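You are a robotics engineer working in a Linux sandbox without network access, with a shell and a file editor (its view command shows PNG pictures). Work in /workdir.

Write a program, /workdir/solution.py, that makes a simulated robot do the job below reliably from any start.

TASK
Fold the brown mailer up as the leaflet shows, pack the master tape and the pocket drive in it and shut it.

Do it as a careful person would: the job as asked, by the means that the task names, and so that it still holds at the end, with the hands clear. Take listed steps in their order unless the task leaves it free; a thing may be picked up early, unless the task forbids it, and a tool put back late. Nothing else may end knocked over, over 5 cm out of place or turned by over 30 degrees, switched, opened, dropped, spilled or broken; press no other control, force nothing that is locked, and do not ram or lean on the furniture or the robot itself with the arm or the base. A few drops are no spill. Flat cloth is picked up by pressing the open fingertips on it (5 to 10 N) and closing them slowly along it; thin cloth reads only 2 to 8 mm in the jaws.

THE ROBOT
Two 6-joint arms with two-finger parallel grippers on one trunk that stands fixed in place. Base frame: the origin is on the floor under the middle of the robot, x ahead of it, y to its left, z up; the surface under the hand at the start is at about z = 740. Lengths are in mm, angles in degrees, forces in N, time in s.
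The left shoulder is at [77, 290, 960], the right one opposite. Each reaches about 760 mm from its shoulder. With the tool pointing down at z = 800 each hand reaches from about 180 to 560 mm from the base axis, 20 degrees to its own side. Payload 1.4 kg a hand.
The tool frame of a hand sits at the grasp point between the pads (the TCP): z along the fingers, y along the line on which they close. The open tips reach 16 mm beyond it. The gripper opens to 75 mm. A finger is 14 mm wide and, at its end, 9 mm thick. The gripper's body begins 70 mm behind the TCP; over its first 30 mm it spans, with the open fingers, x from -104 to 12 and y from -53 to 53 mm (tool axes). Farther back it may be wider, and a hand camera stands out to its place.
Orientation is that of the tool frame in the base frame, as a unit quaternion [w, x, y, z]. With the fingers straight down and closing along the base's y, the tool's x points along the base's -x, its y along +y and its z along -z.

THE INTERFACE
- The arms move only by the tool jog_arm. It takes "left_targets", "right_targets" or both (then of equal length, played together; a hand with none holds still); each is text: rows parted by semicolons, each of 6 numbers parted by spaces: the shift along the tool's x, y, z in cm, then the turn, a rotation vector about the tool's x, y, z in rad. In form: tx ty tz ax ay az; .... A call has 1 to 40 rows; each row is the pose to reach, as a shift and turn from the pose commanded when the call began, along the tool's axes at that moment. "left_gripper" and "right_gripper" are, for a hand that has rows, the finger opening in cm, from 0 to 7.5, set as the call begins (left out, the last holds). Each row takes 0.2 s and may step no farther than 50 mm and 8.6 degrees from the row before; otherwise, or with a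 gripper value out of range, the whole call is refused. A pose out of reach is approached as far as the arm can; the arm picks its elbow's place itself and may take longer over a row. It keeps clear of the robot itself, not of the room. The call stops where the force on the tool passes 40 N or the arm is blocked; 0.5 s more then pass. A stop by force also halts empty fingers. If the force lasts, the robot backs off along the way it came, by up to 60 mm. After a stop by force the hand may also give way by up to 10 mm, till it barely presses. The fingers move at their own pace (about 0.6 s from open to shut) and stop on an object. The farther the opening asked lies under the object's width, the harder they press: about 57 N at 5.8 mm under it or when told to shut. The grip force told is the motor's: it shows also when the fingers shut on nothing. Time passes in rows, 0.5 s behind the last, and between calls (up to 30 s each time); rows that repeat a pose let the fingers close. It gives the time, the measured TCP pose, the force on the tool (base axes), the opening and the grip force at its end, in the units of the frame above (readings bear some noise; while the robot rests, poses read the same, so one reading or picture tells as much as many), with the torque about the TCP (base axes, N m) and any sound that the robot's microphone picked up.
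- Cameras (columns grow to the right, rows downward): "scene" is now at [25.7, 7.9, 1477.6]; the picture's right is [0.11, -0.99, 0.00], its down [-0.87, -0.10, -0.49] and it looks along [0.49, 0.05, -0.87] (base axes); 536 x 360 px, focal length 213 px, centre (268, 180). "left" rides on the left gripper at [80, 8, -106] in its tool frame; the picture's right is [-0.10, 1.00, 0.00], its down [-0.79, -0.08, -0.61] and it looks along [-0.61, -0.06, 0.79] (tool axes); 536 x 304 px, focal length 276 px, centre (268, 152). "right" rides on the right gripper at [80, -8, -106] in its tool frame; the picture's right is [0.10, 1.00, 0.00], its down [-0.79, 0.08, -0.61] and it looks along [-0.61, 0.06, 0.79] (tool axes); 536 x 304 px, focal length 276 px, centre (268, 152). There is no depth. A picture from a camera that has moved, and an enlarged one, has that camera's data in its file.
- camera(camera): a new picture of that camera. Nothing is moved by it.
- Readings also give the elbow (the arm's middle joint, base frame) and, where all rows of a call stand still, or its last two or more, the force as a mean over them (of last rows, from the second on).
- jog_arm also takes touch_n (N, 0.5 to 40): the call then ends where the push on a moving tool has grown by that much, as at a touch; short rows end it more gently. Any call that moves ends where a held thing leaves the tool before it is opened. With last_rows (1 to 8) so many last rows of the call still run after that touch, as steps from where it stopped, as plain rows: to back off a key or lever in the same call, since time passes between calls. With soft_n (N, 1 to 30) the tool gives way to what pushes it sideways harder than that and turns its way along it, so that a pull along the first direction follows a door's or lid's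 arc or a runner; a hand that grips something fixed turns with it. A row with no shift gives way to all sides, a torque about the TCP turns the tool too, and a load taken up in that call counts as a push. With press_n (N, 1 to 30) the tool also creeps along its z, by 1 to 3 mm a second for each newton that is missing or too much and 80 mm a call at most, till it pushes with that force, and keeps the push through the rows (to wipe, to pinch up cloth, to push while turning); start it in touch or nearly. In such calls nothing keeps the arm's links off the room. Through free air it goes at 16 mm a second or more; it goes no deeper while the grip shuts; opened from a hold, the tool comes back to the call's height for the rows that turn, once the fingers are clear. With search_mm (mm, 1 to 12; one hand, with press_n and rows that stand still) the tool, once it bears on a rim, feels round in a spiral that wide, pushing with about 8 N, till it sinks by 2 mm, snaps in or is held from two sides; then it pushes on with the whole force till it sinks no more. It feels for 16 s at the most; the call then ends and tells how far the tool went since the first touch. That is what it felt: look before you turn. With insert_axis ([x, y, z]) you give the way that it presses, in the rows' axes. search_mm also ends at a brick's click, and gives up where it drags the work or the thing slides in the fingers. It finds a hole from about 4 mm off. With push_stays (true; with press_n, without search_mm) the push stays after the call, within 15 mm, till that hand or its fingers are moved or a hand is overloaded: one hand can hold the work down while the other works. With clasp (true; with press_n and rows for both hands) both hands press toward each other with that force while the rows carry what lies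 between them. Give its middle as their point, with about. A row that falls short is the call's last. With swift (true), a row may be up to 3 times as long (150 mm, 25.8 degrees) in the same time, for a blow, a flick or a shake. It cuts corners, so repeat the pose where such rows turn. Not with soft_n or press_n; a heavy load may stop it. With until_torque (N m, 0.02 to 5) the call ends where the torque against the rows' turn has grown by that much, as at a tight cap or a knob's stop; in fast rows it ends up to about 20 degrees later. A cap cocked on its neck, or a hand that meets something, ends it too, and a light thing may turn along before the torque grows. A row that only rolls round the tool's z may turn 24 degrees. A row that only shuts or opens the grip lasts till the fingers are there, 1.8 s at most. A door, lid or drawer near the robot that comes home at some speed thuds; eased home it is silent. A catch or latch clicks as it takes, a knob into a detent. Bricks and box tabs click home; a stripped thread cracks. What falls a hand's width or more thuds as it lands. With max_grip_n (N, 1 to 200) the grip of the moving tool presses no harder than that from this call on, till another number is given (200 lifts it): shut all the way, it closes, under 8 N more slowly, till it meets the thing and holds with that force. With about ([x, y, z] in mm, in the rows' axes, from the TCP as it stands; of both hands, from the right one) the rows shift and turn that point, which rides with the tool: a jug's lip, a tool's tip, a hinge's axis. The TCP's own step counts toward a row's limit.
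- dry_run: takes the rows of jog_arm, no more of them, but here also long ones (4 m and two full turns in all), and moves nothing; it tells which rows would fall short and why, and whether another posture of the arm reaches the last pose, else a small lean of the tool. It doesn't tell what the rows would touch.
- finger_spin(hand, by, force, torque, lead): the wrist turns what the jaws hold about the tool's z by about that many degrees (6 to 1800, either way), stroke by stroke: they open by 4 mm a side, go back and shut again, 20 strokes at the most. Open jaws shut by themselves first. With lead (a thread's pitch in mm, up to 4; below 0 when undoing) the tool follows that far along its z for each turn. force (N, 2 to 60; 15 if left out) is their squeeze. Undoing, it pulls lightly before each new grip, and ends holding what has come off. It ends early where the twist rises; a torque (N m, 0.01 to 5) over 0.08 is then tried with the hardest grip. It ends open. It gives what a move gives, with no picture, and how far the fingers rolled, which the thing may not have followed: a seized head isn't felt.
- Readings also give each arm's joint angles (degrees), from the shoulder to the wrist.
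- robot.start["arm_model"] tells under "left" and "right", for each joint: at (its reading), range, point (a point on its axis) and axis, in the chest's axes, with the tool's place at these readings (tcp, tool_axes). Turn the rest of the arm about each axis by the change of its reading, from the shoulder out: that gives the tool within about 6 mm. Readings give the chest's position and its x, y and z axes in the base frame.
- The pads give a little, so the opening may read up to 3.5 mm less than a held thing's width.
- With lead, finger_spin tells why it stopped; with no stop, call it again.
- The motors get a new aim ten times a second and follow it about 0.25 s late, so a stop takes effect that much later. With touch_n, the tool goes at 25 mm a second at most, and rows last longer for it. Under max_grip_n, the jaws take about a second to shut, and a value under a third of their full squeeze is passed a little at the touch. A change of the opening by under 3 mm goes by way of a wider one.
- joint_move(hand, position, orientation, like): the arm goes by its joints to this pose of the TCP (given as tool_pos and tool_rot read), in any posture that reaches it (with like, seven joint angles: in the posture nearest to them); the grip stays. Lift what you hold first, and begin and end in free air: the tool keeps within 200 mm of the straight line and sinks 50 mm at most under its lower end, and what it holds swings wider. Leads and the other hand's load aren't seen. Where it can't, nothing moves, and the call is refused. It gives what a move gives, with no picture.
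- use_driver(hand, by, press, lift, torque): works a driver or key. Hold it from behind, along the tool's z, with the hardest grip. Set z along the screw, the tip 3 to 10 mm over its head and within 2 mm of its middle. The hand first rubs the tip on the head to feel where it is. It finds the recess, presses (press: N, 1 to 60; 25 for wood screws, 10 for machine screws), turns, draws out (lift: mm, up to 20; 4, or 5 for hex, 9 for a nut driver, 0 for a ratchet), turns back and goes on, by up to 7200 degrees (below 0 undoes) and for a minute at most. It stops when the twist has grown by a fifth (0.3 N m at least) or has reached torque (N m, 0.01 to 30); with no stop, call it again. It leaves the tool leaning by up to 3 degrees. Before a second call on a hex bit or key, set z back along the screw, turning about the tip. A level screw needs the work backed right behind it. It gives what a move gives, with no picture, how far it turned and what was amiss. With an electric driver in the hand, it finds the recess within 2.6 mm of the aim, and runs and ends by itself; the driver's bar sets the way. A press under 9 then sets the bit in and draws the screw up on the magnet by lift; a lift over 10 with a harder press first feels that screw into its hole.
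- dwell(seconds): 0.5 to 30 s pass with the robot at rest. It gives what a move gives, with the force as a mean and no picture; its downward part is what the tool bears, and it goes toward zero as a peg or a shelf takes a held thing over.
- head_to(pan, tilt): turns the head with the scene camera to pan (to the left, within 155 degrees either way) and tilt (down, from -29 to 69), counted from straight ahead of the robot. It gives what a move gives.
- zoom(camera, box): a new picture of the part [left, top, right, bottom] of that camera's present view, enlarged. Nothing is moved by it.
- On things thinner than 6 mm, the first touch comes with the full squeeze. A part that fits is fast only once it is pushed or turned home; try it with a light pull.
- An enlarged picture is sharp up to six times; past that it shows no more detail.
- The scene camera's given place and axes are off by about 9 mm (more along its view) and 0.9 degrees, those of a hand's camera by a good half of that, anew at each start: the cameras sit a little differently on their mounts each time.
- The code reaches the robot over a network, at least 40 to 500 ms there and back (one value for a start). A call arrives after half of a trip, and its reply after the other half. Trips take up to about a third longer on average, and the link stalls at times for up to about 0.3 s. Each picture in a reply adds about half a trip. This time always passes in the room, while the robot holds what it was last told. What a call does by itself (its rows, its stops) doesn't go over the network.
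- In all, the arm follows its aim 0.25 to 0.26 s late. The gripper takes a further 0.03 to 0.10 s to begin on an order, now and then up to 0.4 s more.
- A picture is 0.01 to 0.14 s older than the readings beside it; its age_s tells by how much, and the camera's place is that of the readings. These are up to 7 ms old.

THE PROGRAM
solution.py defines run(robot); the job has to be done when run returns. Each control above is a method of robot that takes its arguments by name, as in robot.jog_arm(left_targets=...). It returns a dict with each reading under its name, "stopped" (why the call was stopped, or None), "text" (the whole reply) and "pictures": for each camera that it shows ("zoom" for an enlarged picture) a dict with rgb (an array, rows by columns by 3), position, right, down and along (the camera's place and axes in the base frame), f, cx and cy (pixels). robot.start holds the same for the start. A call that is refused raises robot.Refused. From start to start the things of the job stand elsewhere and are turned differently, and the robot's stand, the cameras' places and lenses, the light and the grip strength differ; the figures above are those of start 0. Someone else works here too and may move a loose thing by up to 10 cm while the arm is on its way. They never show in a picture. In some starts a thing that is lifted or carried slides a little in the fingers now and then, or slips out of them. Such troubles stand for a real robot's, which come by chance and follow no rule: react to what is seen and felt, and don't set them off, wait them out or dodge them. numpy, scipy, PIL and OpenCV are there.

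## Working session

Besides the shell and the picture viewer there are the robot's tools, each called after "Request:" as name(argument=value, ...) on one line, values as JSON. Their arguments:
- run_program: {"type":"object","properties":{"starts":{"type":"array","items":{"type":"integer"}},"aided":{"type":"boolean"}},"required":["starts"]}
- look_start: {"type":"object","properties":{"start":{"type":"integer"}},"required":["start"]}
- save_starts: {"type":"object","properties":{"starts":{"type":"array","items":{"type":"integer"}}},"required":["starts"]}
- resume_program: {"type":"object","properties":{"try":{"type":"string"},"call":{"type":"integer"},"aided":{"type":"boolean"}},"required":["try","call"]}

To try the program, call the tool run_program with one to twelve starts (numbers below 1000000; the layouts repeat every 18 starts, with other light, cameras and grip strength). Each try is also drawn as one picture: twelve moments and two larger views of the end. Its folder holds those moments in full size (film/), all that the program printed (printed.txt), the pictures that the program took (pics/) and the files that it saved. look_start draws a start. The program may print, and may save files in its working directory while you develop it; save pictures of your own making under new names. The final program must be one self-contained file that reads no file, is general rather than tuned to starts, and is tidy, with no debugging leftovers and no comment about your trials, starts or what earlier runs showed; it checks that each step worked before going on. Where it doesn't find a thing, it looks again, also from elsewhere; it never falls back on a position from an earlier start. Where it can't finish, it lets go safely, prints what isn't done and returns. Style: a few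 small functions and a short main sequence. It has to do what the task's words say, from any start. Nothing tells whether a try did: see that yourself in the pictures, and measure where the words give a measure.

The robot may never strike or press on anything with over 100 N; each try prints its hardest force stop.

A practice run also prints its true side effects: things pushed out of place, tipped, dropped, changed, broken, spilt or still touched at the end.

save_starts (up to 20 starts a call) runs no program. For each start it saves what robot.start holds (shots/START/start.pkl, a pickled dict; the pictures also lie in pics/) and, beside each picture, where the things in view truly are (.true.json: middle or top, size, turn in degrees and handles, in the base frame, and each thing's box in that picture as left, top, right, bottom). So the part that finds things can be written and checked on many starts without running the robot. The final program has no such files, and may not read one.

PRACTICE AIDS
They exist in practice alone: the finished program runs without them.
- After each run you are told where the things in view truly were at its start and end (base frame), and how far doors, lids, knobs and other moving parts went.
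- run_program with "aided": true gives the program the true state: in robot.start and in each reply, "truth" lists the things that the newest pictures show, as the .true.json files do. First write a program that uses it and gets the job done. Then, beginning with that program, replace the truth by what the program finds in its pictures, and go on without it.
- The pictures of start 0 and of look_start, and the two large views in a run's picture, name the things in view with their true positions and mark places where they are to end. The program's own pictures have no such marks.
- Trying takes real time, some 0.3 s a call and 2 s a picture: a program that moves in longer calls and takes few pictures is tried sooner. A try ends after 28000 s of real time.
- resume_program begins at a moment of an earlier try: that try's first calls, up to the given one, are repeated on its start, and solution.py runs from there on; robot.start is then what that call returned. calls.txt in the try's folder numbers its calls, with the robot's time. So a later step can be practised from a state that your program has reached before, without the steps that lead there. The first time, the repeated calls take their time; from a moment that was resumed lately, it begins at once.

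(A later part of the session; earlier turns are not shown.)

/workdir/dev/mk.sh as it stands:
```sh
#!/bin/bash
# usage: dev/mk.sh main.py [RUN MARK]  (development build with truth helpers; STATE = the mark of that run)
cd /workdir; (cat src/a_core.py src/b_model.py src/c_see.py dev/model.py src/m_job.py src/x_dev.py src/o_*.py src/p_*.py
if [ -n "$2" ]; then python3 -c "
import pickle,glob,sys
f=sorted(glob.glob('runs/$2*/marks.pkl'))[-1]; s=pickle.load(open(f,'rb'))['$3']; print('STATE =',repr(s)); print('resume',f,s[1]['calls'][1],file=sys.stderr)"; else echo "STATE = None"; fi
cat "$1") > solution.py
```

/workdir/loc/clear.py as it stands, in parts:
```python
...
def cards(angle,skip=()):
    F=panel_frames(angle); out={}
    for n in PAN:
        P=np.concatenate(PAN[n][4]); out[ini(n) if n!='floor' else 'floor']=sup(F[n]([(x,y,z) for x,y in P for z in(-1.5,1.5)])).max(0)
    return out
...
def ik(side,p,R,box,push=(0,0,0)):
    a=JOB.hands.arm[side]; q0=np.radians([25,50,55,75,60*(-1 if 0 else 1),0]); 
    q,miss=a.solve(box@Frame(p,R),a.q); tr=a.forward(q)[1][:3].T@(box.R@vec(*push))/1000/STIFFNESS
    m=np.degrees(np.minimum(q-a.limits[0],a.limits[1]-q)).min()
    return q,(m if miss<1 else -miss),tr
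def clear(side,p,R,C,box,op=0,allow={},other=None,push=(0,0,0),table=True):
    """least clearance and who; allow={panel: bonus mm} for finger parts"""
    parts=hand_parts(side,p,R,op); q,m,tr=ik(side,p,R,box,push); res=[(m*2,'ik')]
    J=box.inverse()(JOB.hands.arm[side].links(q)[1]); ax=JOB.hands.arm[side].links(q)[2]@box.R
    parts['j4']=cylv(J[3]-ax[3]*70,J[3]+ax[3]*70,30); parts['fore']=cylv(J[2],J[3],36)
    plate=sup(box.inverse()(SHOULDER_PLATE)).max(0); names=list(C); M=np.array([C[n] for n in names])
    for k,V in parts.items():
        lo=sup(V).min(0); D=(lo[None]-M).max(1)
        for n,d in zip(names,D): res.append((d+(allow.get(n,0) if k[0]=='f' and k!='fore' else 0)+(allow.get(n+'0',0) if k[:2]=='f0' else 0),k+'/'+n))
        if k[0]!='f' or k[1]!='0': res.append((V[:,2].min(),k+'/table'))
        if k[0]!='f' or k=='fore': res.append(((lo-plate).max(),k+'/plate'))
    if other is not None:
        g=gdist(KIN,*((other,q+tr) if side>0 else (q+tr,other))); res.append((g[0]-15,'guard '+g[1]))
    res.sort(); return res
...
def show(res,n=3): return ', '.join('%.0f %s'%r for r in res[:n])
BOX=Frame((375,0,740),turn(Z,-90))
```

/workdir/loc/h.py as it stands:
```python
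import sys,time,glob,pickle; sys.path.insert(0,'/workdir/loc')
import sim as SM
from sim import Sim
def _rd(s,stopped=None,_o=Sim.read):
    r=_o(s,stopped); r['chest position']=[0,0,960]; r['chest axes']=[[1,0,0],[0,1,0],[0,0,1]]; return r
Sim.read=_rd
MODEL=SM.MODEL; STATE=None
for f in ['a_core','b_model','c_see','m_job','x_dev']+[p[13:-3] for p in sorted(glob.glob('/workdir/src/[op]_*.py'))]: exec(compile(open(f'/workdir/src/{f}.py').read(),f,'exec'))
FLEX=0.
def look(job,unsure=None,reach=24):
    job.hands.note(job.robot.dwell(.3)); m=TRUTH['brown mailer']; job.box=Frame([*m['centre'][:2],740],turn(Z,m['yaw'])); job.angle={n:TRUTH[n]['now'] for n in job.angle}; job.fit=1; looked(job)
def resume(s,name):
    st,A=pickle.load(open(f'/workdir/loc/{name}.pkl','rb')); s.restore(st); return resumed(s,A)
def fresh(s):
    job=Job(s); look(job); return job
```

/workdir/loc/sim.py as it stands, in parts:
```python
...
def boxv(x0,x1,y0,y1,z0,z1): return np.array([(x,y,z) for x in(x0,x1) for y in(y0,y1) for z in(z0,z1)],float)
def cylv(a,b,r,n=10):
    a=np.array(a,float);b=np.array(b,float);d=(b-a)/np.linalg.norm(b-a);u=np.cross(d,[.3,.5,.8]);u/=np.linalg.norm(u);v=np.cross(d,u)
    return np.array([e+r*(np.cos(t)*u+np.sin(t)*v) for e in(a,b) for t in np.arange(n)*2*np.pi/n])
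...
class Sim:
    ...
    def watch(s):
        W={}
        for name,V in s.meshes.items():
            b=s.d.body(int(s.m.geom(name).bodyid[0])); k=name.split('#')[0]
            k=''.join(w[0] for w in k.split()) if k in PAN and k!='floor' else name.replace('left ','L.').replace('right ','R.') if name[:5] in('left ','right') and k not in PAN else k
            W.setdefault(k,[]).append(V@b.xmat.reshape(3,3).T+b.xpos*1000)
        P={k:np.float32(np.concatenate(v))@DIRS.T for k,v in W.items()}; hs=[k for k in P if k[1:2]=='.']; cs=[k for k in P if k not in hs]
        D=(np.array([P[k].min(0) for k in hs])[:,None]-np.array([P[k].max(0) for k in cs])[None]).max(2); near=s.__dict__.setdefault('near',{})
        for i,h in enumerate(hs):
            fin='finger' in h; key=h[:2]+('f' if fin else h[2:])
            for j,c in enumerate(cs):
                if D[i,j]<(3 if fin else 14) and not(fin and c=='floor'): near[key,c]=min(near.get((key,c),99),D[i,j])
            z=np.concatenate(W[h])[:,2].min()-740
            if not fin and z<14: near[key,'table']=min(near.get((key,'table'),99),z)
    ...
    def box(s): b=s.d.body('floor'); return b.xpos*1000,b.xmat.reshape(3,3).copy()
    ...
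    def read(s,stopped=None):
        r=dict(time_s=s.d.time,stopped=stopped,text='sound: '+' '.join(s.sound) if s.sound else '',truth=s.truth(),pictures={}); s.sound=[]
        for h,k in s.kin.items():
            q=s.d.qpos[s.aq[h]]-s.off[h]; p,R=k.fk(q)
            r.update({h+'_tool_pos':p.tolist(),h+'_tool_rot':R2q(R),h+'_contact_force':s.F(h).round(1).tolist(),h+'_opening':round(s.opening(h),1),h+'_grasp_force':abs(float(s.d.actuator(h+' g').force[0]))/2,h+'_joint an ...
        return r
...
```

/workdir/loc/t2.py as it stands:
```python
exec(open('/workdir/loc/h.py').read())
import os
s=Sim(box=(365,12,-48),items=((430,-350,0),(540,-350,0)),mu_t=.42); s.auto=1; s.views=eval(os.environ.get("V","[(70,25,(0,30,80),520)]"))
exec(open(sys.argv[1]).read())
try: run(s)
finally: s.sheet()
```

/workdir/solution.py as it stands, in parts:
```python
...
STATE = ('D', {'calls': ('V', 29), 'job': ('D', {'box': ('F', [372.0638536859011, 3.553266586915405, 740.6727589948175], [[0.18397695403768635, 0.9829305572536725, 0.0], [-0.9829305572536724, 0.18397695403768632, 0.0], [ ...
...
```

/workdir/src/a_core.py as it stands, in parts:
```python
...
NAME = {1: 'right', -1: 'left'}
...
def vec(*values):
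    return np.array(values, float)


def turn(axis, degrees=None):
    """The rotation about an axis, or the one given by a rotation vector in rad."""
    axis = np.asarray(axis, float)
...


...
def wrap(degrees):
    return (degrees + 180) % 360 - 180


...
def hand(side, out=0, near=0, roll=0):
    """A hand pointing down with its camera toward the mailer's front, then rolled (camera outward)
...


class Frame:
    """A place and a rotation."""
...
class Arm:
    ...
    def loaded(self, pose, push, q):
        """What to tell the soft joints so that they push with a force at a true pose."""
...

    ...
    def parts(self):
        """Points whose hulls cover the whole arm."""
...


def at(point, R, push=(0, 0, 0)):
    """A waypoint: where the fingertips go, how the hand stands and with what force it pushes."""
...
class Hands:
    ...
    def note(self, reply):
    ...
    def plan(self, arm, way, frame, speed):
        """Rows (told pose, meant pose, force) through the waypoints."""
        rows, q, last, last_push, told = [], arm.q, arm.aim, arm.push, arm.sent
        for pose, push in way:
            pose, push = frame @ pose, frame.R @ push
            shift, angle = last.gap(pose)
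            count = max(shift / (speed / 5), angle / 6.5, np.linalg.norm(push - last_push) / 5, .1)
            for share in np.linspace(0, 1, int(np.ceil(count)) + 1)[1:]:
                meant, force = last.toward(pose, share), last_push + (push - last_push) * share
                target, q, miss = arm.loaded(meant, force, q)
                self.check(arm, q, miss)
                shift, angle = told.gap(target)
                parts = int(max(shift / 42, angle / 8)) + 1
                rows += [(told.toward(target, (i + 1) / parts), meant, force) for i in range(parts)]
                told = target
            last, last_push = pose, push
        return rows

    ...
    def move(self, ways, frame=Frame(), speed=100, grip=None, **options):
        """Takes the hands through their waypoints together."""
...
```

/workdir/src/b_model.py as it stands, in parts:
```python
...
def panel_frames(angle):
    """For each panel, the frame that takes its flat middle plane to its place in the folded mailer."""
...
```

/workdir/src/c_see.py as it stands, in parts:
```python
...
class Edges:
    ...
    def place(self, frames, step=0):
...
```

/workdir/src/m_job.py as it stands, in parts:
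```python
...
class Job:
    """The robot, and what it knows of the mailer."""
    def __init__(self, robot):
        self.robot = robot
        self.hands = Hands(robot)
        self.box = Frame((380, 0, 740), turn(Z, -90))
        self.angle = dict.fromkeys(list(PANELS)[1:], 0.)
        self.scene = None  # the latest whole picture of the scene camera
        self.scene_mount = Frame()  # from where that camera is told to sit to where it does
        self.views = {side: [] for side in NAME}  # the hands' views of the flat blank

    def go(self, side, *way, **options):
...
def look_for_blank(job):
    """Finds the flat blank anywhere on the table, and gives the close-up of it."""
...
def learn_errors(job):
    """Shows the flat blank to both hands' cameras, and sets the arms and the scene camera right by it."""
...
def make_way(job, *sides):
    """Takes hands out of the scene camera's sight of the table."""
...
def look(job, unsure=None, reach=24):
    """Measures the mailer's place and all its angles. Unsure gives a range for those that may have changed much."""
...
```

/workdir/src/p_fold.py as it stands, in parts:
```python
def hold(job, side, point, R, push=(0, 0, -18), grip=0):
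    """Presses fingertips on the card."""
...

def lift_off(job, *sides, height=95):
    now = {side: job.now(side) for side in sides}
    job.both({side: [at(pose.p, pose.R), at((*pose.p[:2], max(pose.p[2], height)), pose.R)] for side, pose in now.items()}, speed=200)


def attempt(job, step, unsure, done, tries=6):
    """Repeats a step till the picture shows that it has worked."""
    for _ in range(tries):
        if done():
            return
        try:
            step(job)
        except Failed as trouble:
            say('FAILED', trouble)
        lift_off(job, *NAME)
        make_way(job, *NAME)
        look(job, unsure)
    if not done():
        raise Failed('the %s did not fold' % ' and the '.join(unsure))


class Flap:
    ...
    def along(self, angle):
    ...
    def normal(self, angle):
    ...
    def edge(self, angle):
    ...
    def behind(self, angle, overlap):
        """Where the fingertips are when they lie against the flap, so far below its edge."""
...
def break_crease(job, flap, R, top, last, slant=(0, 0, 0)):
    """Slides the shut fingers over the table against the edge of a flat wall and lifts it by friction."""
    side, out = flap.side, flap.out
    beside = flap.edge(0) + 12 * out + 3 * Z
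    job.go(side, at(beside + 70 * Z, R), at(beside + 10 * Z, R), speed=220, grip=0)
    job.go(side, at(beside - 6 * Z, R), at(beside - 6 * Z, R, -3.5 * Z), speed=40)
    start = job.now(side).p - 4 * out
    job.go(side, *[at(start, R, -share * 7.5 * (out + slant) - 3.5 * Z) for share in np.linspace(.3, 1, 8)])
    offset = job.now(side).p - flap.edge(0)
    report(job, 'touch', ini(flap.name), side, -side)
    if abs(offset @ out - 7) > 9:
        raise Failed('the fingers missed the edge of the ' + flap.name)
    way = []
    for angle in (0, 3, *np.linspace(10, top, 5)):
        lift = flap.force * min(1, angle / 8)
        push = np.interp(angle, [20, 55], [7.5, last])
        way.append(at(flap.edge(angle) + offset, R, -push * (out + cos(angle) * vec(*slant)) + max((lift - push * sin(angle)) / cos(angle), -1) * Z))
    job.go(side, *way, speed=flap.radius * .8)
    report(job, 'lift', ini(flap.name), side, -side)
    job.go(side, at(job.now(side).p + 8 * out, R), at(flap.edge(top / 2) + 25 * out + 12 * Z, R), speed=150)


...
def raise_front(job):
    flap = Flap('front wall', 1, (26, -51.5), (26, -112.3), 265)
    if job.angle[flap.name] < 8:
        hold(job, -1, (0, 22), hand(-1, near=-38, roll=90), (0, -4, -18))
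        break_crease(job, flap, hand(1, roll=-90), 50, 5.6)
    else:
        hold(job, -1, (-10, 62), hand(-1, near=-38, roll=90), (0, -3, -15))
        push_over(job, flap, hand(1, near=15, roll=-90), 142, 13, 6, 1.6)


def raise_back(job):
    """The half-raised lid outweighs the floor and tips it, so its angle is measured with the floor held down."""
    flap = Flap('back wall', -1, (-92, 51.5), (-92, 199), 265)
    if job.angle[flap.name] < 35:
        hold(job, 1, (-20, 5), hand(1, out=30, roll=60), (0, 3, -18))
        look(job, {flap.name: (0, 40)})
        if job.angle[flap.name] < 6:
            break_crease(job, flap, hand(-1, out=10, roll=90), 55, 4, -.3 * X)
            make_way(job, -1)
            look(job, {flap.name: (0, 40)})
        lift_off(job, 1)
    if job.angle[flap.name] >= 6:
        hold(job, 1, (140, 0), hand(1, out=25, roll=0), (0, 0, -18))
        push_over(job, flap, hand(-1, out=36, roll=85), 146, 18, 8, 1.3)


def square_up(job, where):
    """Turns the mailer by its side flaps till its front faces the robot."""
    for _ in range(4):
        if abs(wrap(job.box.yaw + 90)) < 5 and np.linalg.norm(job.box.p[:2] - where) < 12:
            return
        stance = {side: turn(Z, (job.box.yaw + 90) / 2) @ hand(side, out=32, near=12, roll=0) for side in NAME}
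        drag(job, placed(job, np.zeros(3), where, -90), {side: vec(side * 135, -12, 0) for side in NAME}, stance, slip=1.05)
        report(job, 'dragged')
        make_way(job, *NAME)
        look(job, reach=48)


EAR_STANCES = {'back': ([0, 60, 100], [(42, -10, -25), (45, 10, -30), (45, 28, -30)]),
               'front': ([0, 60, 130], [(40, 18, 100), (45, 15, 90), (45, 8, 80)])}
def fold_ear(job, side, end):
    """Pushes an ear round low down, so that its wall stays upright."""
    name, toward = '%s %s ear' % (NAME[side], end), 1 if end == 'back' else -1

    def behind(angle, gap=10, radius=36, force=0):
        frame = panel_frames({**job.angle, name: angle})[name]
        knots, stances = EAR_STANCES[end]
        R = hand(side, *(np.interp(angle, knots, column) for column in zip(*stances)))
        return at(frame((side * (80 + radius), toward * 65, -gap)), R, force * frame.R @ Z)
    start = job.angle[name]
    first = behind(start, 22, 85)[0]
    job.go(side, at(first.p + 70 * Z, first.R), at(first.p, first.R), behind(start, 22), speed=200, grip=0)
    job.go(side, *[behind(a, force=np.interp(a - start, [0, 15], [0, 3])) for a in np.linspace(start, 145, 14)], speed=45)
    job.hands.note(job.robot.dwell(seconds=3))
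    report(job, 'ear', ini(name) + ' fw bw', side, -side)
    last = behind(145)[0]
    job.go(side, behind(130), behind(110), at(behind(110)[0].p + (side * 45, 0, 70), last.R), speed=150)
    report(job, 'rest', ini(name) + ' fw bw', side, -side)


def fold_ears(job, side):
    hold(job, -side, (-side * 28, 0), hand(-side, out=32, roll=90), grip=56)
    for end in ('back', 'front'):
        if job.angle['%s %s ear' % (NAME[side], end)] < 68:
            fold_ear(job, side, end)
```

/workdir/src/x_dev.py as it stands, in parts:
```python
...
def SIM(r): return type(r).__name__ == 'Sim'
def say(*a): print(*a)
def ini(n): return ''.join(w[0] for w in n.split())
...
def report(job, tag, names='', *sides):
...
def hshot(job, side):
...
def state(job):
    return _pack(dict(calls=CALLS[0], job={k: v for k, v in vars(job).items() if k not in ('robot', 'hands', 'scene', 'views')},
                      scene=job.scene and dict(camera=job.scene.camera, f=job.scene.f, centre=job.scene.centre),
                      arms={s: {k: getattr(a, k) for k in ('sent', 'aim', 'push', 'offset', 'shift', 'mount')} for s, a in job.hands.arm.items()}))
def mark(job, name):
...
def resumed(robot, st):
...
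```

```bash
cd /workdir; python3 - <<'E'
p='src/p_fold.py'; s=open(p).read()
s=s.replace("say('FAILED', trouble)","report(job, 'FAILED %s' % trouble, '', 1, -1)")
s=s.replace("hold(job, -side, (-side * 28, 0), hand(-side, out=32, roll=90), grip=56)","hold(job, -side, (-side * 22, -3), turn(Z, side * 25) @ hand(-side, out=32, roll=90), grip=52)")
s=s.replace("""        make_way(job, *NAME)
        look(job, unsure)""","""        make_way(job, *NAME)
        report(job, 'away')
        look(job, unsure)""")
open(p,'w').write(s)
E
cat > dev/m10.py <<'E'
def run(robot):
    job = resumed(robot, STATE) if STATE else resume(robot, 'square')
    square_up(job, (375, 0)); mark(job, 'square')
    for side in NAME:
        ears = {'%s %s ear' % (NAME[side], end): (0, 110) for end in ('back', 'front')}
        attempt(job, lambda job: fold_ears(job, side), ears, lambda: min(job.angle[n] for n in ears) > 68, 1); mark(job, 'ears' + NAME[side])
E
time V="[(20,35,(0,0,60),450)]" python3 loc/t2.py dev/m10.py 2>&1 | cut -c1-330
```

```text
ear       #76 t=142 box [378  -1 742] -88/0 rbe=139 fw=81 bw=73 R [66.1 35.  21. ] F [-6.8  2.9 -3.1] op -0.0 L [-21.4   0.5   6.7] F [ -0.1  -0.  -18. ] op 52.0 NEAR L.body|l:1 L.body|tf:11 L.f|fw L.f|l L.j5|tf:8 R.body|table:14 R.f|rbe R.f|row
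rest      #77 t=143 box [378  -1 742] -88/0 rbe=80 fw=81 bw=83 R [120.1  13.9  85.3] F [ 3.1 -1.6  2.5] op -0.0 L [-21.4   0.5   6.7] F [ -0.1  -0.  -18. ] op 52.0 NEAR L.body|l:1 L.f|fw L.f|l L.j5|tf:8 R.body|rlw:12 R.f|rbe
ear       #80 t=153 box [378  -1 742] -87/0 rfe=152 fw=79 bw=83 R [ 64.1 -35.4  15.6] F [-5.3 -0.3 -4.2] op -0.0 L [-21.5   0.6   6.7] F [ -0.1  -0.  -18. ] op 52.0 NEAR L.body|l:5 L.f|fw L.f|l L.j5|tf:13 R.f|rfe
rest      #81 t=154 box [378  -1 742] -87/0 rfe=89 fw=81 bw=83 R [121.1 -19.5  85.5] F [ 2.  -1.   3.5] op -0.0 L [-21.5   0.6   6.7] F [ -0.1  -0.  -18. ] op 52.0 NEAR L.body|l:5 L.f|fw L.f|l L.j5|tf:13 R.f|rfe
away      #85 t=162 box [378  -1 742] -87/0  NEAR L.body|l:5 L.body|tf:10 L.f|fw L.f|l L.j5|tf:13
look      #86 fit 1.00 box [377.9  -0.8 740. ] -87.4 err [0. 0.] 0.0 tilt 0 fw=81(81) bw=83(83) rfe=89(89) rbe=80(80)
ear       #92 t=174 box [378  -1 742] -87/0 lbe=141 fw=80 bw=73 L [-66.1  36.2  20.5] F [ 7.2  2.8 -3.5] op -0.0 R [22.2 -0.4  6.7] F [  0.1  -0.1 -17.9] op 52.0 NEAR L.body|table:14 L.f|lbe L.f|low R.body|l:2 R.body|tf:11 R.f|fw R.f|l R.j5|tf:2
rest      #93 t=176 box [378  -1 742] -87/0 lbe=82 fw=80 bw=83 L [-119.7   19.    89. ] F [-3.7 -2.   2.6] op -0.0 R [22.2 -0.4  6.7] F [  0.1  -0.1 -17.9] op 52.0 NEAR L.body|llw:11 L.f|lbe R.body|l:3 R.f|fw R.f|l R.j5|tf:3
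STOPPED force
FAILED a move was cut short #94 t=181 box [378  -1 742] -87/0  R [22.2 -0.4  6.7] F [0. 0. 0.] op 52.0 L [-166.9  -78.9   47.3] F [0. 0. 0.] op -0.0 NEAR R.body|l:7 R.f|fw R.f|l R.j5|tf:9
away      #98 t=188 box [351 -27 742] -88/0  NEAR R.body|l:1 R.body|tf:5 R.f|fw R.f|l R.f|tf R.j5|tf:-0
look      #99 fit 1.00 box [350.8 -26.9 740. ] -88.3 err [0. 0.] 0.0 tilt 0 fw=81(81) bw=83(83) rfe=89(89) rbe=80(80) lbe=82(82)
Traceback (most recent call last):
  File "/workdir/loc/t2.py", line 5, in <module>
    try: run(s)
         ~~~^^^
  File "<string>", line 6, in run
  File "p_fold", line 30, in attempt
Failed: the left back ear and the left front ear did not fold
real	0m23.656s
user	0m23.666s
sys	0m0.151s
```

```bash
cd /workdir; python3 - <<'E'
p='src/a_core.py'; s=open(p).read()
s=s.replace("""                target, q, miss = arm.loaded(meant, force, q)
""","""                before, (target, q, miss) = q, arm.loaded(meant, force, q)
""").replace("int(max(shift / 42, angle / 8)) + 1","int(max(shift / 42, angle / 8, np.abs(q - before).max() / .16)) + 1")
open(p,'w').write(s)
E
cat > loc/c1.py <<'E'
exec(open('/workdir/loc/clear.py').read())
base={'front wall':83,'back wall':85,'left front ear':75,'left back ear':75}
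others=[]
for p,st in(((60,30,20),(45,28,-30)),((60,-30,15),(45,8,80))):
    q,m,tr=ik(1,vec(*p),hand(1,*st),BOX,(-3,0,0)); others.append(q+tr)
C=cards(base); L=[]
for x in(-10,-20,-30,-40):
 for y in(-10,-5,0):
  for o in(15,25,32,40,48):
   for psi in(0,8,16,25):
    R=turn(Z,psi)@hand(-1,out=o,roll=90)
    r=min((clear(-1,vec(x,y,6),R,C,BOX,op=44,allow={'floor':30,'fw':8,'bw':8,'lfe':5,'lbe':5,'low':30},other=q,push=(0,0,-18)) for q in others),key=lambda r:r[0][0])
    L.append((r[0][0],(x,y,o,psi),show(r)))
for l in sorted(L,reverse=True)[:6]: print(l[1:])
E
time python3 loc/c1.py
```

```text
((-30, -10, 15, 0), '13 f1-/fw, 13 body/l, 18 f0-/fw')
((-40, -10, 15, 0), '12 f1-/fw, 14 body/l, 18 f0-/fw')
((-30, -10, 25, 0), '12 f1-/fw, 13 body/l, 17 body/llw')
((-20, -10, 25, 0), '12 f1-/fw, 13 body/l, 17 f0-/fw')
((-10, -10, 25, 0), '12 f1-/fw, 13 body/l, 17 f0-/fw')
((-20, -10, 32, 0), '12 f1-/fw, 13 body/l, 15 body/lfe')
real	0m6.785s
user	0m6.868s
sys	0m0.101s
```

```bash
cd /workdir; python3 - <<'E'
p='loc/clear.py'; s=open(p).read()
s=s.replace("parts['fore']=","parts['j5']=cylv(J[4],J[4]-ax[4]*55*np.sign(ax[4]@(J[5]-J[4])),32); parts['fore']=")
open(p,'w').write(s)
E
cat > loc/c1.py <<'E'
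exec(open('/workdir/loc/clear.py').read())
base={'front wall':83,'back wall':85,'left front ear':75,'left back ear':75}
others=[]
for p,st in(((60,30,20),(45,28,-30)),((60,-30,15),(45,8,80))):
    q,m,tr=ik(1,vec(*p),hand(1,*st),BOX,(-3,0,0)); others.append(q+tr)
C=cards(base); L=[]
for x in(-10,-20,-30):
 for y in(-15,-8,0):
  for o in(15,22,30,38):
   for psi in(0,-15,-30,-45,-60):
    R=turn(Z,psi)@hand(-1,near=o,roll=0)
    r=min((clear(-1,vec(x,y,6),R,C,BOX,op=50,allow={'floor':30,'fw':8,'bw':8,'lfe':8,'lbe':8,'low':30},other=q,push=(0,0,-18)) for q in others),key=lambda r:r[0][0])
    L.append((r[0][0],(x,y,o,psi),show(r,4)))
for l in sorted(L,reverse=True)[:6]: print(l[1:])
E
time python3 loc/c1.py
```

```text
((-30, 0, 30, 0), '6 f2-/l, 7 f2+/l, 8 f2+/llw, 12 body/l')
((-30, -8, 30, -15), '5 f1-/fw, 6 f2+/l, 9 f1+/lfe, 11 body/fw')
((-20, -8, 30, -15), '5 f1-/fw, 6 f2+/l, 11 body/fw, 17 body/l')
((-20, 0, 38, 0), '5 guard j5/carr, 5 body/fw, 10 f1-/fw, 10 f1+/fw')
((-30, 0, 38, 0), '5 body/fw, 10 f1-/fw, 10 f1+/fw, 11 f1+/lfe')
((-30, -8, 30, 0), '5 guard j5/carr, 12 body/fw, 13 f1-/fw, 13 f1+/fw')
real	0m5.560s
user	0m5.641s
sys	0m0.116s
```

```bash
cd /workdir; cat > loc/c1.py <<'E'
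exec(open('/workdir/loc/clear.py').read())
base={'front wall':83,'back wall':85,'left front ear':75,'left back ear':75}
others=[]
for p,st in(((60,30,20),(45,28,-30)),((60,-30,15),(45,8,80))):
    q,m,tr=ik(1,vec(*p),hand(1,*st),BOX,(-3,0,0)); others.append(q+tr)
C=cards(base); L=[]
for x in(-20,-30,-40):
 for y in(-14,-8):
  for o in(5,15,22,30,38):
   for psi in(-8,0,8,16,25,35):
    R=turn(Z,psi)@hand(-1,out=o,roll=90)
    r=min((clear(-1,vec(x,y,6),R,C,BOX,op=40,allow={'floor':30,'fw':8,'bw':8,'lfe':8,'lbe':8,'low':30},other=q,push=(0,0,-18)) for q in others),key=lambda r:r[0][0])
    L.append((r[0][0],(x,y,o,psi),show(r,4)))
for l in sorted(L,reverse=True)[:6]: print(l[1:])
E
time python3 loc/c1.py
```

```text
((-40, -8, 30, 25), '4 f1-/fw, 9 j5/tf, 9 body/l, 9 f2+/l')
((-30, -8, 30, 25), '4 f1-/fw, 9 body/l, 9 f2+/l, 9 j5/tf')
((-20, -8, 30, 25), '4 f1-/fw, 8 body/l, 9 f2+/l, 10 j5/tf')
((-40, -8, 38, 16), '3 f1-/fw, 4 f1+/lbe, 5 f1-/lfe, 9 body/lfe')
((-30, -8, 38, 16), '3 f1-/fw, 5 body/lfe, 9 body/fw, 9 j5/tf')
((-20, -8, 38, 16), '3 f1-/fw, 9 body/lfe, 9 body/fw, 9 j5/tf')
real	0m5.262s
user	0m5.366s
sys	0m0.100s
```

```bash
cd /workdir; python3 - <<'E'
p='src/p_fold.py'; s=open(p).read()
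s=s.replace('''def lift_off(job, *sides, height=95):
    now =''','''def grip_front(job, side, x=48, force=12):
    """Grips the front wall from above and presses the mailer on the table by it."""
    wall = panel_frames(job.angle)['front wall']
    R, up = turn(X, 90 - job.angle['front wall']) @ hand(side, out=30, roll=90), wall.R @ -Y
    point = wall((side * x, -85, 0))
    job.go(side, at(point + 90 * up, R), at(point + 45 * up, R), speed=220, grip=36)
    job.go(side, at(point, R), speed=80)
    job.gripping.add(side)
    job.go(side, *[at(point, R)] * 3, grip=0)
    job.go(side, at(job.now(side).p, R, -force * up))


def lift_off(job, *sides, height=110):
    for side in job.gripping & set(sides):
        job.go(side, at(job.now(side).p, job.now(side).R))
        job.go(side, *[at(job.now(side).p, job.now(side).R)] * 2, grip=30)
        job.gripping.remove(side)
    now =''')
s=s.replace("hold(job, -side, (-side * 22, -3), turn(Z, side * 25) @ hand(-side, out=32, roll=90), grip=52)","grip_front(job, -side)\n    report(job, 'grip', 'fw', -side)")
s=s.replace("np.linspace(start, 145, 14)","np.linspace(start, 138, 14)").replace("behind(145)[0]","behind(138)[0]").replace("behind(130), behind(110)","behind(125), behind(110)")
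open(p,'w').write(s)
p='src/m_job.py'; s=open(p).read()
s=s.replace("        self.scene = None ","        self.gripping = set()  # the hands that grip the mailer\n        self.scene = None ")
open(p,'w').write(s)
p='src/x_dev.py'; s=open(p).read()
s=s.replace("('robot', 'hands', 'scene', 'views')","('robot', 'hands', 'scene', 'views', 'gripping')")
open(p,'w').write(s)
E
time V="[(20,35,(0,0,60),450)]" python3 loc/t2.py dev/m10.py 2>&1 | cut -c1-300
```

```text
grip      #74 t=135 box [380  -1 742] -87/0 fw=81 L [-44.2 -56.   38.2] F [ -0.4   1.5 -11.3] op 2.9 NEAR L.f|fw
ear       #77 t=144 box [380   4 742] -86/0 rbe=121 fw=82 bw=78 R [65.7 33.  22.8] F [-4.6  1.6 -1.7] op -0.0 L [-48.3 -55.7  37.5] F [  0.7   1.8 -12.7] op 2.8 NEAR L.f|fw R.body|table:14 R.f|rbe R.f|row
rest      #78 t=146 box [379   5 742] -86/0 rbe=68 fw=82 bw=83 R [120.1  13.9  85.3] F [ 3.1 -1.6  2.5] op -0.0 L [-49.2 -56.4  37.3] F [  0.9   2.  -13. ] op 2.9 NEAR L.f|fw R.f|rbe
ear       #81 t=156 box [382  11 742] -86/0 rfe=130 fw=81 bw=83 R [ 63.6 -25.9  19.9] F [-4.3 -1.  -3.6] op -0.0 L [-55.  -53.8  35.8] F [  1.9   1.4 -13. ] op 2.9 NEAR L.f|fw R.f|rfe
rest      #82 t=158 box [380   9 742] -86/0 rfe=74 fw=81 bw=82 R [121.2 -19.6  85.7] F [ 1.8 -0.8  3.3] op -0.0 L [-53.7 -54.9  35.5] F [  1.5   1.4 -12.5] op 2.9 NEAR L.f|fw R.f|rfe
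away      #88 t=167 box [380   8 742] -87/0  NEAR L.f|fw
look      #89 fit 1.00 box [380.3   8.3 740. ] -86.6 err [0. 0.] 0.0 tilt 0 fw=81(81) bw=83(83) rfe=74(74) rbe=68(68)
Traceback (most recent call last):
  File "/workdir/loc/t2.py", line 5, in <module>
    try: run(s)
         ~~~^^^
  File "<string>", line 6, in run
  File "p_fold", line 46, in attempt
Failed: the right back ear and the right front ear did not fold
real	0m18.659s
user	0m18.715s
sys	0m0.112s
```

```bash
cd /workdir; python3 - <<'E'
p='src/p_fold.py'; s=open(p).read()
s=s.replace("def grip_front(job, side, x=48, force=12):","def grip_front(job, side, x=48, force=16):").replace("R, -force * up))","R, -force * up - 2 * side * X))")
s=s.replace("np.linspace(start, 138, 14)","np.linspace(start, 146, 14)").replace("behind(138)[0]","behind(146)[0]")
s=s.replace("    report(job, 'ear', ini(name) + ' fw bw', side, -side)\n","    report(job, 'ear', ini(name) + ' fw bw', side, -side); hshot(job, side)\n")
open(p,'w').write(s)
E
sed -i 's/> 68, 1); mark/> 68, 2); mark/' dev/m10.py; dev/mk.sh dev/m10.py 032 back
```

```text
resume runs/032_start12/marks.pkl 122
```

Request:
resume_program(try="032_start12", call=122, aided=true)

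```text
start 12: the program crashed; ended at 277 s after 1 calls; force stops 0; side effects: none; picture: runs/033_start12/film.png
truly, at the start (base frame, mm): brown mailer middle [378.0, 2.0, 741.0], turned -80.0 degrees; master tape middle [363.0, -278.0, 748.0], turned -73.0 degrees; brown mailer inside top [382.0, 3.0, 743.0], turned -80.0 degrees; pocket drive middle [552.0, -222.0, 748.0], turned 9.0 degrees; brown mailer left outer wall middle [358.0, 114.0, 741.0], turned to -0.0 degrees (shut 90.0, open 0.0); brown mailer left front ear middle [280.0, 89.0, 741.0], turned to -0.0 degrees (shut 90.0, open 0.0); brown mailer left wall top middle [352.0, 148.0, 741.0], turned to -0.0 degrees (shut 90.0, open 0.0); brown mailer left inner wall middle [346.0, 180.0, 741.0], turned to -0.0 degrees (shut 90.0, open 0.0); brown mailer front wall middle [298.0, -12.0, 741.0], turned to 0.0 degrees (shut 90.0, open 0.0); brown mailer left back ear middle [439.0, 117.0, 741.0], turned to 0.0 degrees (shut 90.0, open 0.0); brown mailer back wall middle [459.0, 17.0, 741.0], turned to -0.0 degrees (shut 90.0, open 0.0); brown mailer right inner wall middle [410.0, -176.0, 741.0], turned to -0.0 degrees (shut 90.0, open 0.0); brown mailer right front ear middle [317.0, -113.0, 741.0], turned to -0.0 degrees (shut 90.0, open 0.0); brown mailer right wall top middle [404.0, -143.0, 741.0], turned to -0.0 degrees (shut 90.0, open 0.0); brown mailer right outer wall middle [398.0, -110.0, 741.0], turned to -0.0 degrees (shut 90.0, open 0.0); brown mailer left lid wing middle [521.0, 124.0, 741.0], turned to 0.0 degrees (shut 90.0, open 0.0)
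truly, at the end (base frame, mm): brown mailer middle [362.0, 9.0, 742.0], turned -49.0 degrees; master tape middle [363.0, -278.0, 748.0], turned -73.0 degrees; brown mailer inside top [365.0, 11.0, 743.0], turned -49.0 degrees; pocket drive middle [552.0, -222.0, 748.0], turned 9.0 degrees; brown mailer right wall top middle [458.0, -103.0, 742.0], turned to 0.1 degrees (shut 90.0, open 0.0); brown mailer right outer wall middle [436.0, -77.0, 742.0], turned to -0.0 degrees (shut 90.0, open 0.0); brown mailer right inner wall middle [480.0, -128.0, 742.0], turned to 0.0 degrees (shut 90.0, open 0.0); brown mailer left wall top middle [265.0, 121.0, 742.0], turned to -0.0 degrees (shut 90.0, open 0.0); brown mailer left outer wall middle [287.0, 95.0, 742.0], turned to 0.2 degrees (shut 90.0, open 0.0); brown mailer left inner wall middle [243.0, 145.0, 742.0], turned to -0.0 degrees (shut 90.0, open 0.0); brown mailer right front ear middle [368.0, -121.0, 746.0], turned to 0.1 degrees (shut 90.0, open 0.0); brown mailer left front ear middle [234.0, 34.0, 746.0], turned to 0.0 degrees (shut 90.0, open 0.0); brown mailer left back ear middle [356.0, 139.0, 742.0], turned to 0.4 degrees (shut 90.0, open 0.0); brown mailer right back ear middle [490.0, -16.0, 742.0], turned to 0.6 degrees (shut 90.0, open 0.0); brown mailer front wall middle [300.0, -44.0, 746.0], turned to 9.5 degrees (shut 90.0, open 0.0); brown mailer back wall middle [424.0, 63.0, 742.0], turned to 0.0 degrees (shut 90.0, open 0.0)
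truly, parts that move: brown mailer left outer wall turns from 90 (shut) to 0 (open) degrees: -0 at the start, -0 to 0.8 on the way, 0.2 at the end; brown mailer left front ear turns from 90 (shut) to 0 (open) degrees: -0 at the start, -0 to 0.1 on the way, 0 at the end; brown mailer left wall top turns from 90 (shut) to 0 (open) degrees: -0 at the start, -0 to -0 on the way, -0 at the end; brown mailer left inner wall turns from 90 (shut) to 0 (open) degrees: -0 at the start, -0 to -0 on the way, -0 at the end; brown mailer front wall turns from 90 (shut) to 0 (open) degrees: 0 at the start, 0 to 30.6 on the way, 9.5 at the end; brown mailer left back ear turns from 90 (shut) to 0 (open) degrees: 0 at the start, 0 to 0.4 on the way, 0.4 at the end; brown mailer back wall turns from 90 (shut) to 0 (open) degrees: -0 at the start, -0 to 4.2 on the way, 0 at the end; brown mailer right inner wall turns from 90 (shut) to 0 (open) degrees: -0 at the start, -0 to -0 on the way, 0 at the end
  TEXT#123 left hand out of reach, approached as far as the arm can: row 22 (row 22: the arm would meet the robot's body; short by 6.0 mm and 0.0 degrees)
Traceback (most recent call last):
  File "solution.py", line 1021, in run
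    square_up(job, (375, 0)); mark(job, 'square')
    ~~~~~~~~~^^^^^^^^^^^^^^^
  File "solution.py", line 982, in square_up
    drag(job, placed(job, np.zeros(3), where, -90), {side: vec(side * 135, -12, 0) for side in NAME}, stance, slip=1.05)
    ~~~~^^^^^^^^^^^^^^^^^^^^^^^^^^^^^^^^^^^^^^^^^^^^^^^^^^^^^^^^^^^^^^^^^^^^^^^^^^^^^^^^^^^^^^^^^^^^^^^^^^^^^^^^^^^^^^^^
  File "solution.py", line 810, in drag
    job.both({side: [at(spots[side] + 75 * Z, R[side]), at(spots[side] + 18 * Z, R[side])] for side in spots}, speed=200, grip=0)
    ~~~~~~~~^^^^^^^^^^^^^^^^^^^^^^^^^^^^^^^^^^^^^^^^^^^^^^^^^^^^^^^^^^^^^^^^^^^^^^^^^^^^^^^^^^^^^^^^^^^^^^^^^^^^^^^^^^^^^^^^^^^^^
  File "solution.py", line 522, in both
    return self.hands.move(ways, self.box, **options)
           ~~~~~~~~~~~~~~~^^^^^^^^^^^^^^^^^^^^^^^^^^^
  File "solution.py", line 234, in move
    raise Failed('a move was cut short')
<run_path>.Failed: a move was cut short
```

```bash
cd /workdir; for r in 023 032 033; do echo $r; sed -n '1,3p;28,36p;55,57p;120,123p' runs/${r}_start12/calls.txt | cut -c1-110; done
```

```text
023
1 1.3 s head_to
2 3.4 s jog_arm
3 3.8 s camera
28 54.8 s zoom
29 57.8 s zoom
30 61.5 s jog_arm
31 63.0 s jog_arm
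32 64.3 s jog_arm
33 65.4 s jog_arm
34 66.4 s jog_arm
35 67.6 s jog_arm
36 68.7 s jog_arm
55 100.7 s jog_arm
56 101.8 s jog_arm
57 103.0 s jog_arm
032
1 1.3 s head_to
2 3.4 s jog_arm
3 3.8 s camera
28 54.8 s zoom
29 56.9 s zoom
30 60.4 s jog_arm
31 61.6 s jog_arm
32 64.8 s jog_arm
33 66.9 s jog_arm
34 69.6 s jog_arm
35 70.7 s joint_move
36 71.8 s joint_move
55 114.8 s jog_arm
56 118.0 s jog_arm
57 119.5 s jog_arm
120 272.5 s jog_arm
121 274.8 s jog_arm
122 275.2 s zoom
033
1 1.3 s head_to
2 3.4 s jog_arm
3 3.8 s camera
28 54.8 s zoom
29 56.9 s zoom
30 60.4 s jog_arm
31 61.5 s jog_arm
32 64.8 s jog_arm
33 66.8 s jog_arm
34 69.4 s jog_arm
35 70.4 s joint_move
36 71.5 s joint_move
55 113.6 s jog_arm
56 116.7 s jog_arm
57 118.1 s jog_arm
120 269.2 s jog_arm
121 271.5 s jog_arm
122 271.6 s zoom
123 277.3 s jog_arm
```

```bash
cd /workdir; python3 - <<'E'
import numpy as np
def T(r): 
    L=[l.split() for l in open(f'runs/{r}_start12/calls.txt')]; return np.array([float(l[1]) for l in L]),[l[3][:4] for l in L]
a,n=T('032'); b,_=T('033'); c,_=T('023'); d,_=T('024')
print((np.diff(c[:29])-np.diff(a[:29])).round(1))
print((np.diff(d[:29])-np.diff(a[:29])).round(1))
print(' '.join('%s%.1f'%(k[0],x) for k,x in zip(n[29:],(np.diff(a[28:122])-np.diff(b[28:122])))))
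E
```

```text
[0.  0.  0.  0.  0.  0.  0.  0.  0.  0.  0.  0.  0.  0.  0.  0.  0.  0.
 0.  0.  0.  0.  0.  0.  0.  0.  0.  0.9]
[ 0.   0.   0.   0.  -0.2  0.1  0.  -0.1 -0.1 -0.   0.   0.  -0.3  0.2
  0.  -0.2  0.   0.   0.  -0.1 -0.1  0.1 -0.1 -0.1  0.   0.   0.   0.9]
j0.0 j0.1 j-0.1 j0.1 j0.1 j0.1 j0.0 z0.0 j0.3 j0.0 j0.2 j-0.0 j-0.1 z0.2 j0.1 j-0.1 j0.2 j0.1 j0.1 z0.0 j-0.1 j0.2 j0.0 j-0.2 j0.1 j-0.1 j0.1 j0.1 j-0.0 j0.0 z0.2 j-0.0 j0.0 j0.0 j0.3 j-0.1 d0.2 j0.0 j0.2 j-0.1 z0.1 j0.0 j0.2 j-0.1 z-0.0 j0.0 j0.0 j0.1 j0.1 j0.1 j0.0 z-0.0 j-0.1 j0.2 j0.0 z0.0 j0.1 j0.0 j0.1 z0.0 j-0.0 j0.0 j0.0 j0.0 j0.2 j0.0 z0.0 j0.0 j0.0 j0.0 z0.1 j-0.0 j0.0 j-0.0 z0.0 j0.0 j0.1 j0.0 j0.1 j0.0 j0.0 z-0.1 j-0.2 j0.3 j0.1 j-0.1 j0.0 j-0.0 d0.2 j-0.1 j-0.2 j0.0 z0.3
```

```bash
cd /workdir
cat > src/o_place.py <<'E'


MIDDLE = vec(0, 45, 0)  # the flat blank lies within 230 mm of this point
SLIDING = .42  # friction of card on the table


def placed(job, point, where, yaw):
    """The mailer's frame with this point of it at this place."""
    R = turn(Z, yaw)
    return Frame(vec(*where, job.box.p[2]) - R @ (point * vec(1, 1, 0)), R)


def slide(job, side, goal, push, extra=1.):
    """Takes the mailer to the goal with a hand that presses on it or grips it."""
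    grasp, start, twist = job.now(side), job.box, wrap(goal.yaw - job.box.yaw)
    shift = goal(grasp.p) - start(grasp.p)
    push = push * (SLIDING * shift / (np.linalg.norm(shift) + 5) - Z)
    way = [at(start(grasp.p) + share * shift, turn(Z, share * twist) @ start.R @ grasp.R, push) for share in np.linspace(0, extra, 9)]
    job.hands.move({side: way}, speed=80)
    job.box = goal


def drag(job, spot, goal, force=7):
    """Presses the open fingertips on the flat blank and slides and turns it."""
    side = 1 if job.box(spot)[1] + goal(spot)[1] < 60 else -1
    twist = wrap(goal.yaw - job.box.yaw)
    R = job.box.R.T @ turn(Z, -90 - twist / 2) @ hand(side, roll=30)
    job.go(side, at(spot + 80 * Z, R), at(spot + 18 * Z, R), speed=220, grip=75)
    job.go(side, at(spot + Z, R), speed=50)
    job.go(side, at(job.now(side).p, R, -force * Z))
    slide(job, side, goal, force, 1.1)
    report(job, 'dragged', '', side)
    lift_off(job, side)
    make_way(job, side)
    look(job, reach=48)


def place_blank(job, where, yaw):
    for _ in range(6):
        twist, way = wrap(yaw - job.box.yaw), np.linalg.norm(job.box(MIDDLE)[:2] - where)
        if abs(twist) < 6 and way < 12:
            return
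        spots = [vec(0, y, 0) for y in range(-45, 190, 15)] + [vec(x, 0, 0) for x in range(-135, 140, 15)]
        spot = min(spots, key=lambda p: np.linalg.norm(job.box(p)[:2] - where)) if way > 45 else MIDDLE
        twist = 0 if way > 45 else np.clip(twist, -110, 110)
        drag(job, spot, placed(job, MIDDLE, where, job.box.yaw + twist))


def place_tray(job, where, yaw=-90):
    """Moves the mailer by its front wall."""
    for _ in range(3):
        if abs(wrap(job.box.yaw - yaw)) < 5 and np.linalg.norm(job.box.p[:2] - where) < 12:
            return
        grip_front(job, -1, 28, 10, 0)
        slide(job, -1, placed(job, np.zeros(3), where, yaw), 0)
        report(job, 'carried', '', -1)
        lift_off(job, -1)
        make_way(job, -1)
        look(job)
E
python3 - <<'E'
p='src/p_fold.py'; s=open(p).read()
i=s.index("def square_up"); j=s.index("EAR_STANCES")
s=s[:i]+s[j:]
s=s.replace("def grip_front(job, side, x=48, force=16):","def grip_front(job, side, x=48, out=30, force=16):").replace("hand(side, out=30, roll=90), wall.R","hand(side, out=out, roll=90), wall.R").replace("-force * up - 2 * side * X","-force * (up + side * X / 8)")
i=s.index("    way = []\n"); j=s.index("    job.go(side, *way, speed=flap.radius * .8)")
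s=s[:i]+"""    way = [at(flap.edge(a) + offset, R, flap.force * min(1, a / 8) * flap.normal(a) - np.interp(a, [15, 50], [8, last]) * (flap.along(a) + slant))
           for a in (0, 3, *np.linspace(10, top, 5))]
"""+s[j:]
s=s.replace("50, 5.6)","50, 7.5)").replace("55, 4, -.3 * X)","55, 5, -.3 * X)")
open(p,'w').write(s)
p='loc/sim.py'; s=open(p).read()
s=s.replace("        P={k:np.float32(np.concatenate(v))","""        W['plate']=[boxv(22,178,-400,400,847,853)]
        for h,side in(('left','L'),('right','R')): W[side+'.j4']=[np.concatenate(W[side+'.j4']).mean(0)+(np.concatenate(W[side+'.j4'])-np.concatenate(W[side+'.j4']).mean(0))*1.15]
        P={k:np.float32(np.concatenate(v))""").replace("(3 if fin else 14)","(25 if c=='plate' else 3 if fin else 14)")
open(p,'w').write(s)
E
cat > dev/m10.py <<'E'
def start_up(robot):
    if STATE: return resumed(robot, STATE)
    if SIM(robot): return resume(robot, os.environ['M']) if 'M' in os.environ else fresh(robot)
    job = Job(robot)
    job.hands.note(robot.head_to(pan=0, tilt=62))
    make_way(job, 1, -1)
    look_for_blank(job)
    learn_errors(job)
    look(job); mark(job, 'cal')
    return job
def run(robot):
    job = start_up(robot)
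    if job.angle['front wall'] < 5: place_blank(job, (390, 40), -47)
    attempt(job, raise_front, {'front wall': (0, 100)}, lambda: job.angle['front wall'] > 77); mark(job, 'front')
    attempt(job, raise_back, {'back wall': (0, 100)}, lambda: job.angle['back wall'] > 76); mark(job, 'back')
    place_tray(job, (375, 0)); mark(job, 'square')
    for side in NAME:
        ears = {'%s %s ear' % (NAME[side], end): (0, 110) for end in ('back', 'front')}
        attempt(job, lambda job: fold_ears(job, side), ears, lambda: min(job.angle[n] for n in ears) > 68, 2); mark(job, 'ears' + NAME[side])
E
sed -i 's/box=(365,12,-48)/box=eval(os.environ.get("B","(365,12,-48)"))/' loc/t2.py
time B="(378,2,-80)" python3 loc/t2.py dev/m10.py 2>&1 | grep -v ^away| cut -c1-270
```

```text
look      #1 fit 1.00 box [378.   2. 740.] -80.0 err [0. 0.] 0.0 tilt 0 
dragged   #5 t=8 box [366  12 742] -74/0  R [-1.5 47.   3. ] F [-2.5  0.  -7. ] op 75.0 NEAR R.f|bw
look      #10 fit 1.00 box [366.4  12.3 740. ] -73.9 err [0. 0.] 0.0 tilt 0 
dragged   #14 t=23 box [356  18 742] -67/0  L [-3.9 44.2  3. ] F [-2.2 -0.2 -7.1] op 75.0 LIMIT {'right': (12, [46.0, 79.0, 3.0, 88.0, 90.0, -2.0])} GUARD 9 j5/j5 NEAR L.f|bw R.f|bw
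look      #17 fit 1.00 box [355.9  17.9 740. ] -67.3 err [0. 0.] 0.0 tilt 0 
dragged   #21 t=35 box [353  19 742] -64/0  L [-1.5 44.8  3. ] F [-1.6 -0.4 -7.1] op 75.0 NEAR L.f|bw
look      #24 fit 1.00 box [352.8  18.7 740. ] -64.0 err [0. 0.] 0.0 tilt 0 
dragged   #28 t=47 box [352  18 742] -62/0  L [-1.2 45.   3. ] F [-1.  -0.4 -7.1] op 75.0 NEAR L.f|bw
look      #31 fit 1.00 box [352.   18.4 740. ] -62.1 err [0. 0.] 0.0 tilt 0 
dragged   #35 t=59 box [352  18 742] -61/0  L [-0.5 45.2  3. ] F [-0.7 -0.4 -7. ] op 75.0 NEAR L.f|bw
look      #38 fit 1.00 box [351.8  17.8 740. ] -60.9 err [0. 0.] 0.0 tilt 0 
dragged   #42 t=71 box [352  18 742] -60/0  L [-0.5 45.6  3. ] F [-0.5 -0.3 -7. ] op 75.0 NEAR L.f|bw
look      #45 fit 1.00 box [351.9  17.5 740. ] -60.1 err [0. 0.] 0.0 tilt 0 
touch     #51 t=89 box [352  18 742] -60/0 fw=-0 R [  28.6 -120.3    0.1] F [-0.2  7.2 -3.2] op -0.0 L [-0.9 25.4  7.9] F [ -0.1  -4.  -17.9] op -0.0 LIMIT {'left': (0, [30.0, 80.0, 35.0, 87.0, 58.0, -36.0])} NEAR L.f|bw R.camera|plate:11 R.f|fw
lift      #52 t=92 box [353  18 742] -60/0 fw=4 R [ 23.5 -28.9  64.7] F [ 0.6 -0.2  0.1] op -0.0 L [-0.8 25.9  7.9] F [ -0.  -4. -18.] op -0.0 NEAR R.camera|plate:12 R.f|fw
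look      #56 fit 1.00 box [352.7  17.7 740. ] -59.7 err [0. 0.] 0.0 tilt 0 
touch     #62 t=114 box [353  18 742] -60/0 fw=4 R [  28.7 -120.5    0.1] F [-0.2  7.2 -3.3] op -0.0 L [-0.9 25.3  7.9] F [ -0.1  -4.  -17.9] op -0.0 LIMIT {'left': (0, [30.0, 79.0, 35.0, 86.0, 58.0, -36.0])} NEAR R.camera|plate:12 R.f|fw
lift      #63 t=116 box [353  18 742] -60/0 fw=50 R [  28.6 -100.    43.3] F [ 0.3  7.7 -0.5] op -0.0 L [-0.9 25.2  7.9] F [ -0.1  -3.9 -17.9] op -0.0 NEAR R.camera|plate:13 R.f|fw
look      #67 fit 1.00 box [352.8  17.7 740. ] -59.6 err [0. 0.] 0.0 tilt 0 fw=17(17)
over      #73 t=141 box [333  24 742] -59/0 fw=139 l=0 llw=0 R [ 23.6 -34.9  34.7] F [ -1.2   7.5 -11.3] op -0.0 L [ 1.1 68.9  8.2] F [  1.4  -2.7 -18.9] op -0.0 LIMIT {'left': (59, [25.0, 78.0, 37.0, 76.0, 59.0, -40.0])} NEAR L.f|bw R.body|plate:4 R.camera|plate:-6 R.f
rest      #74 t=143 box [333  24 742] -59/0 fw=82 l=0 llw=0 R [ 27.3 -89.6  76.2] F [ 1.  -1.   2.8] op -0.0 L [ 1.2 68.9  8.1] F [  1.3  -2.7 -18.8] op -0.0 NEAR L.f|bw R.f|fw
STOPPED force
Traceback (most recent call last):
  File "/workdir/loc/t2.py", line 5, in <module>
    try: run(s)
         ~~~^^^
  File "<string>", line 14, in run
  File "p_fold", line 41, in attempt
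  File "p_fold", line 29, in lift_off
  File "m_job", line 23, in both
  File "a_core", line 234, in move
Failed: a move was cut short
real	1m29.407s
user	1m26.312s
sys	0m0.176s
```

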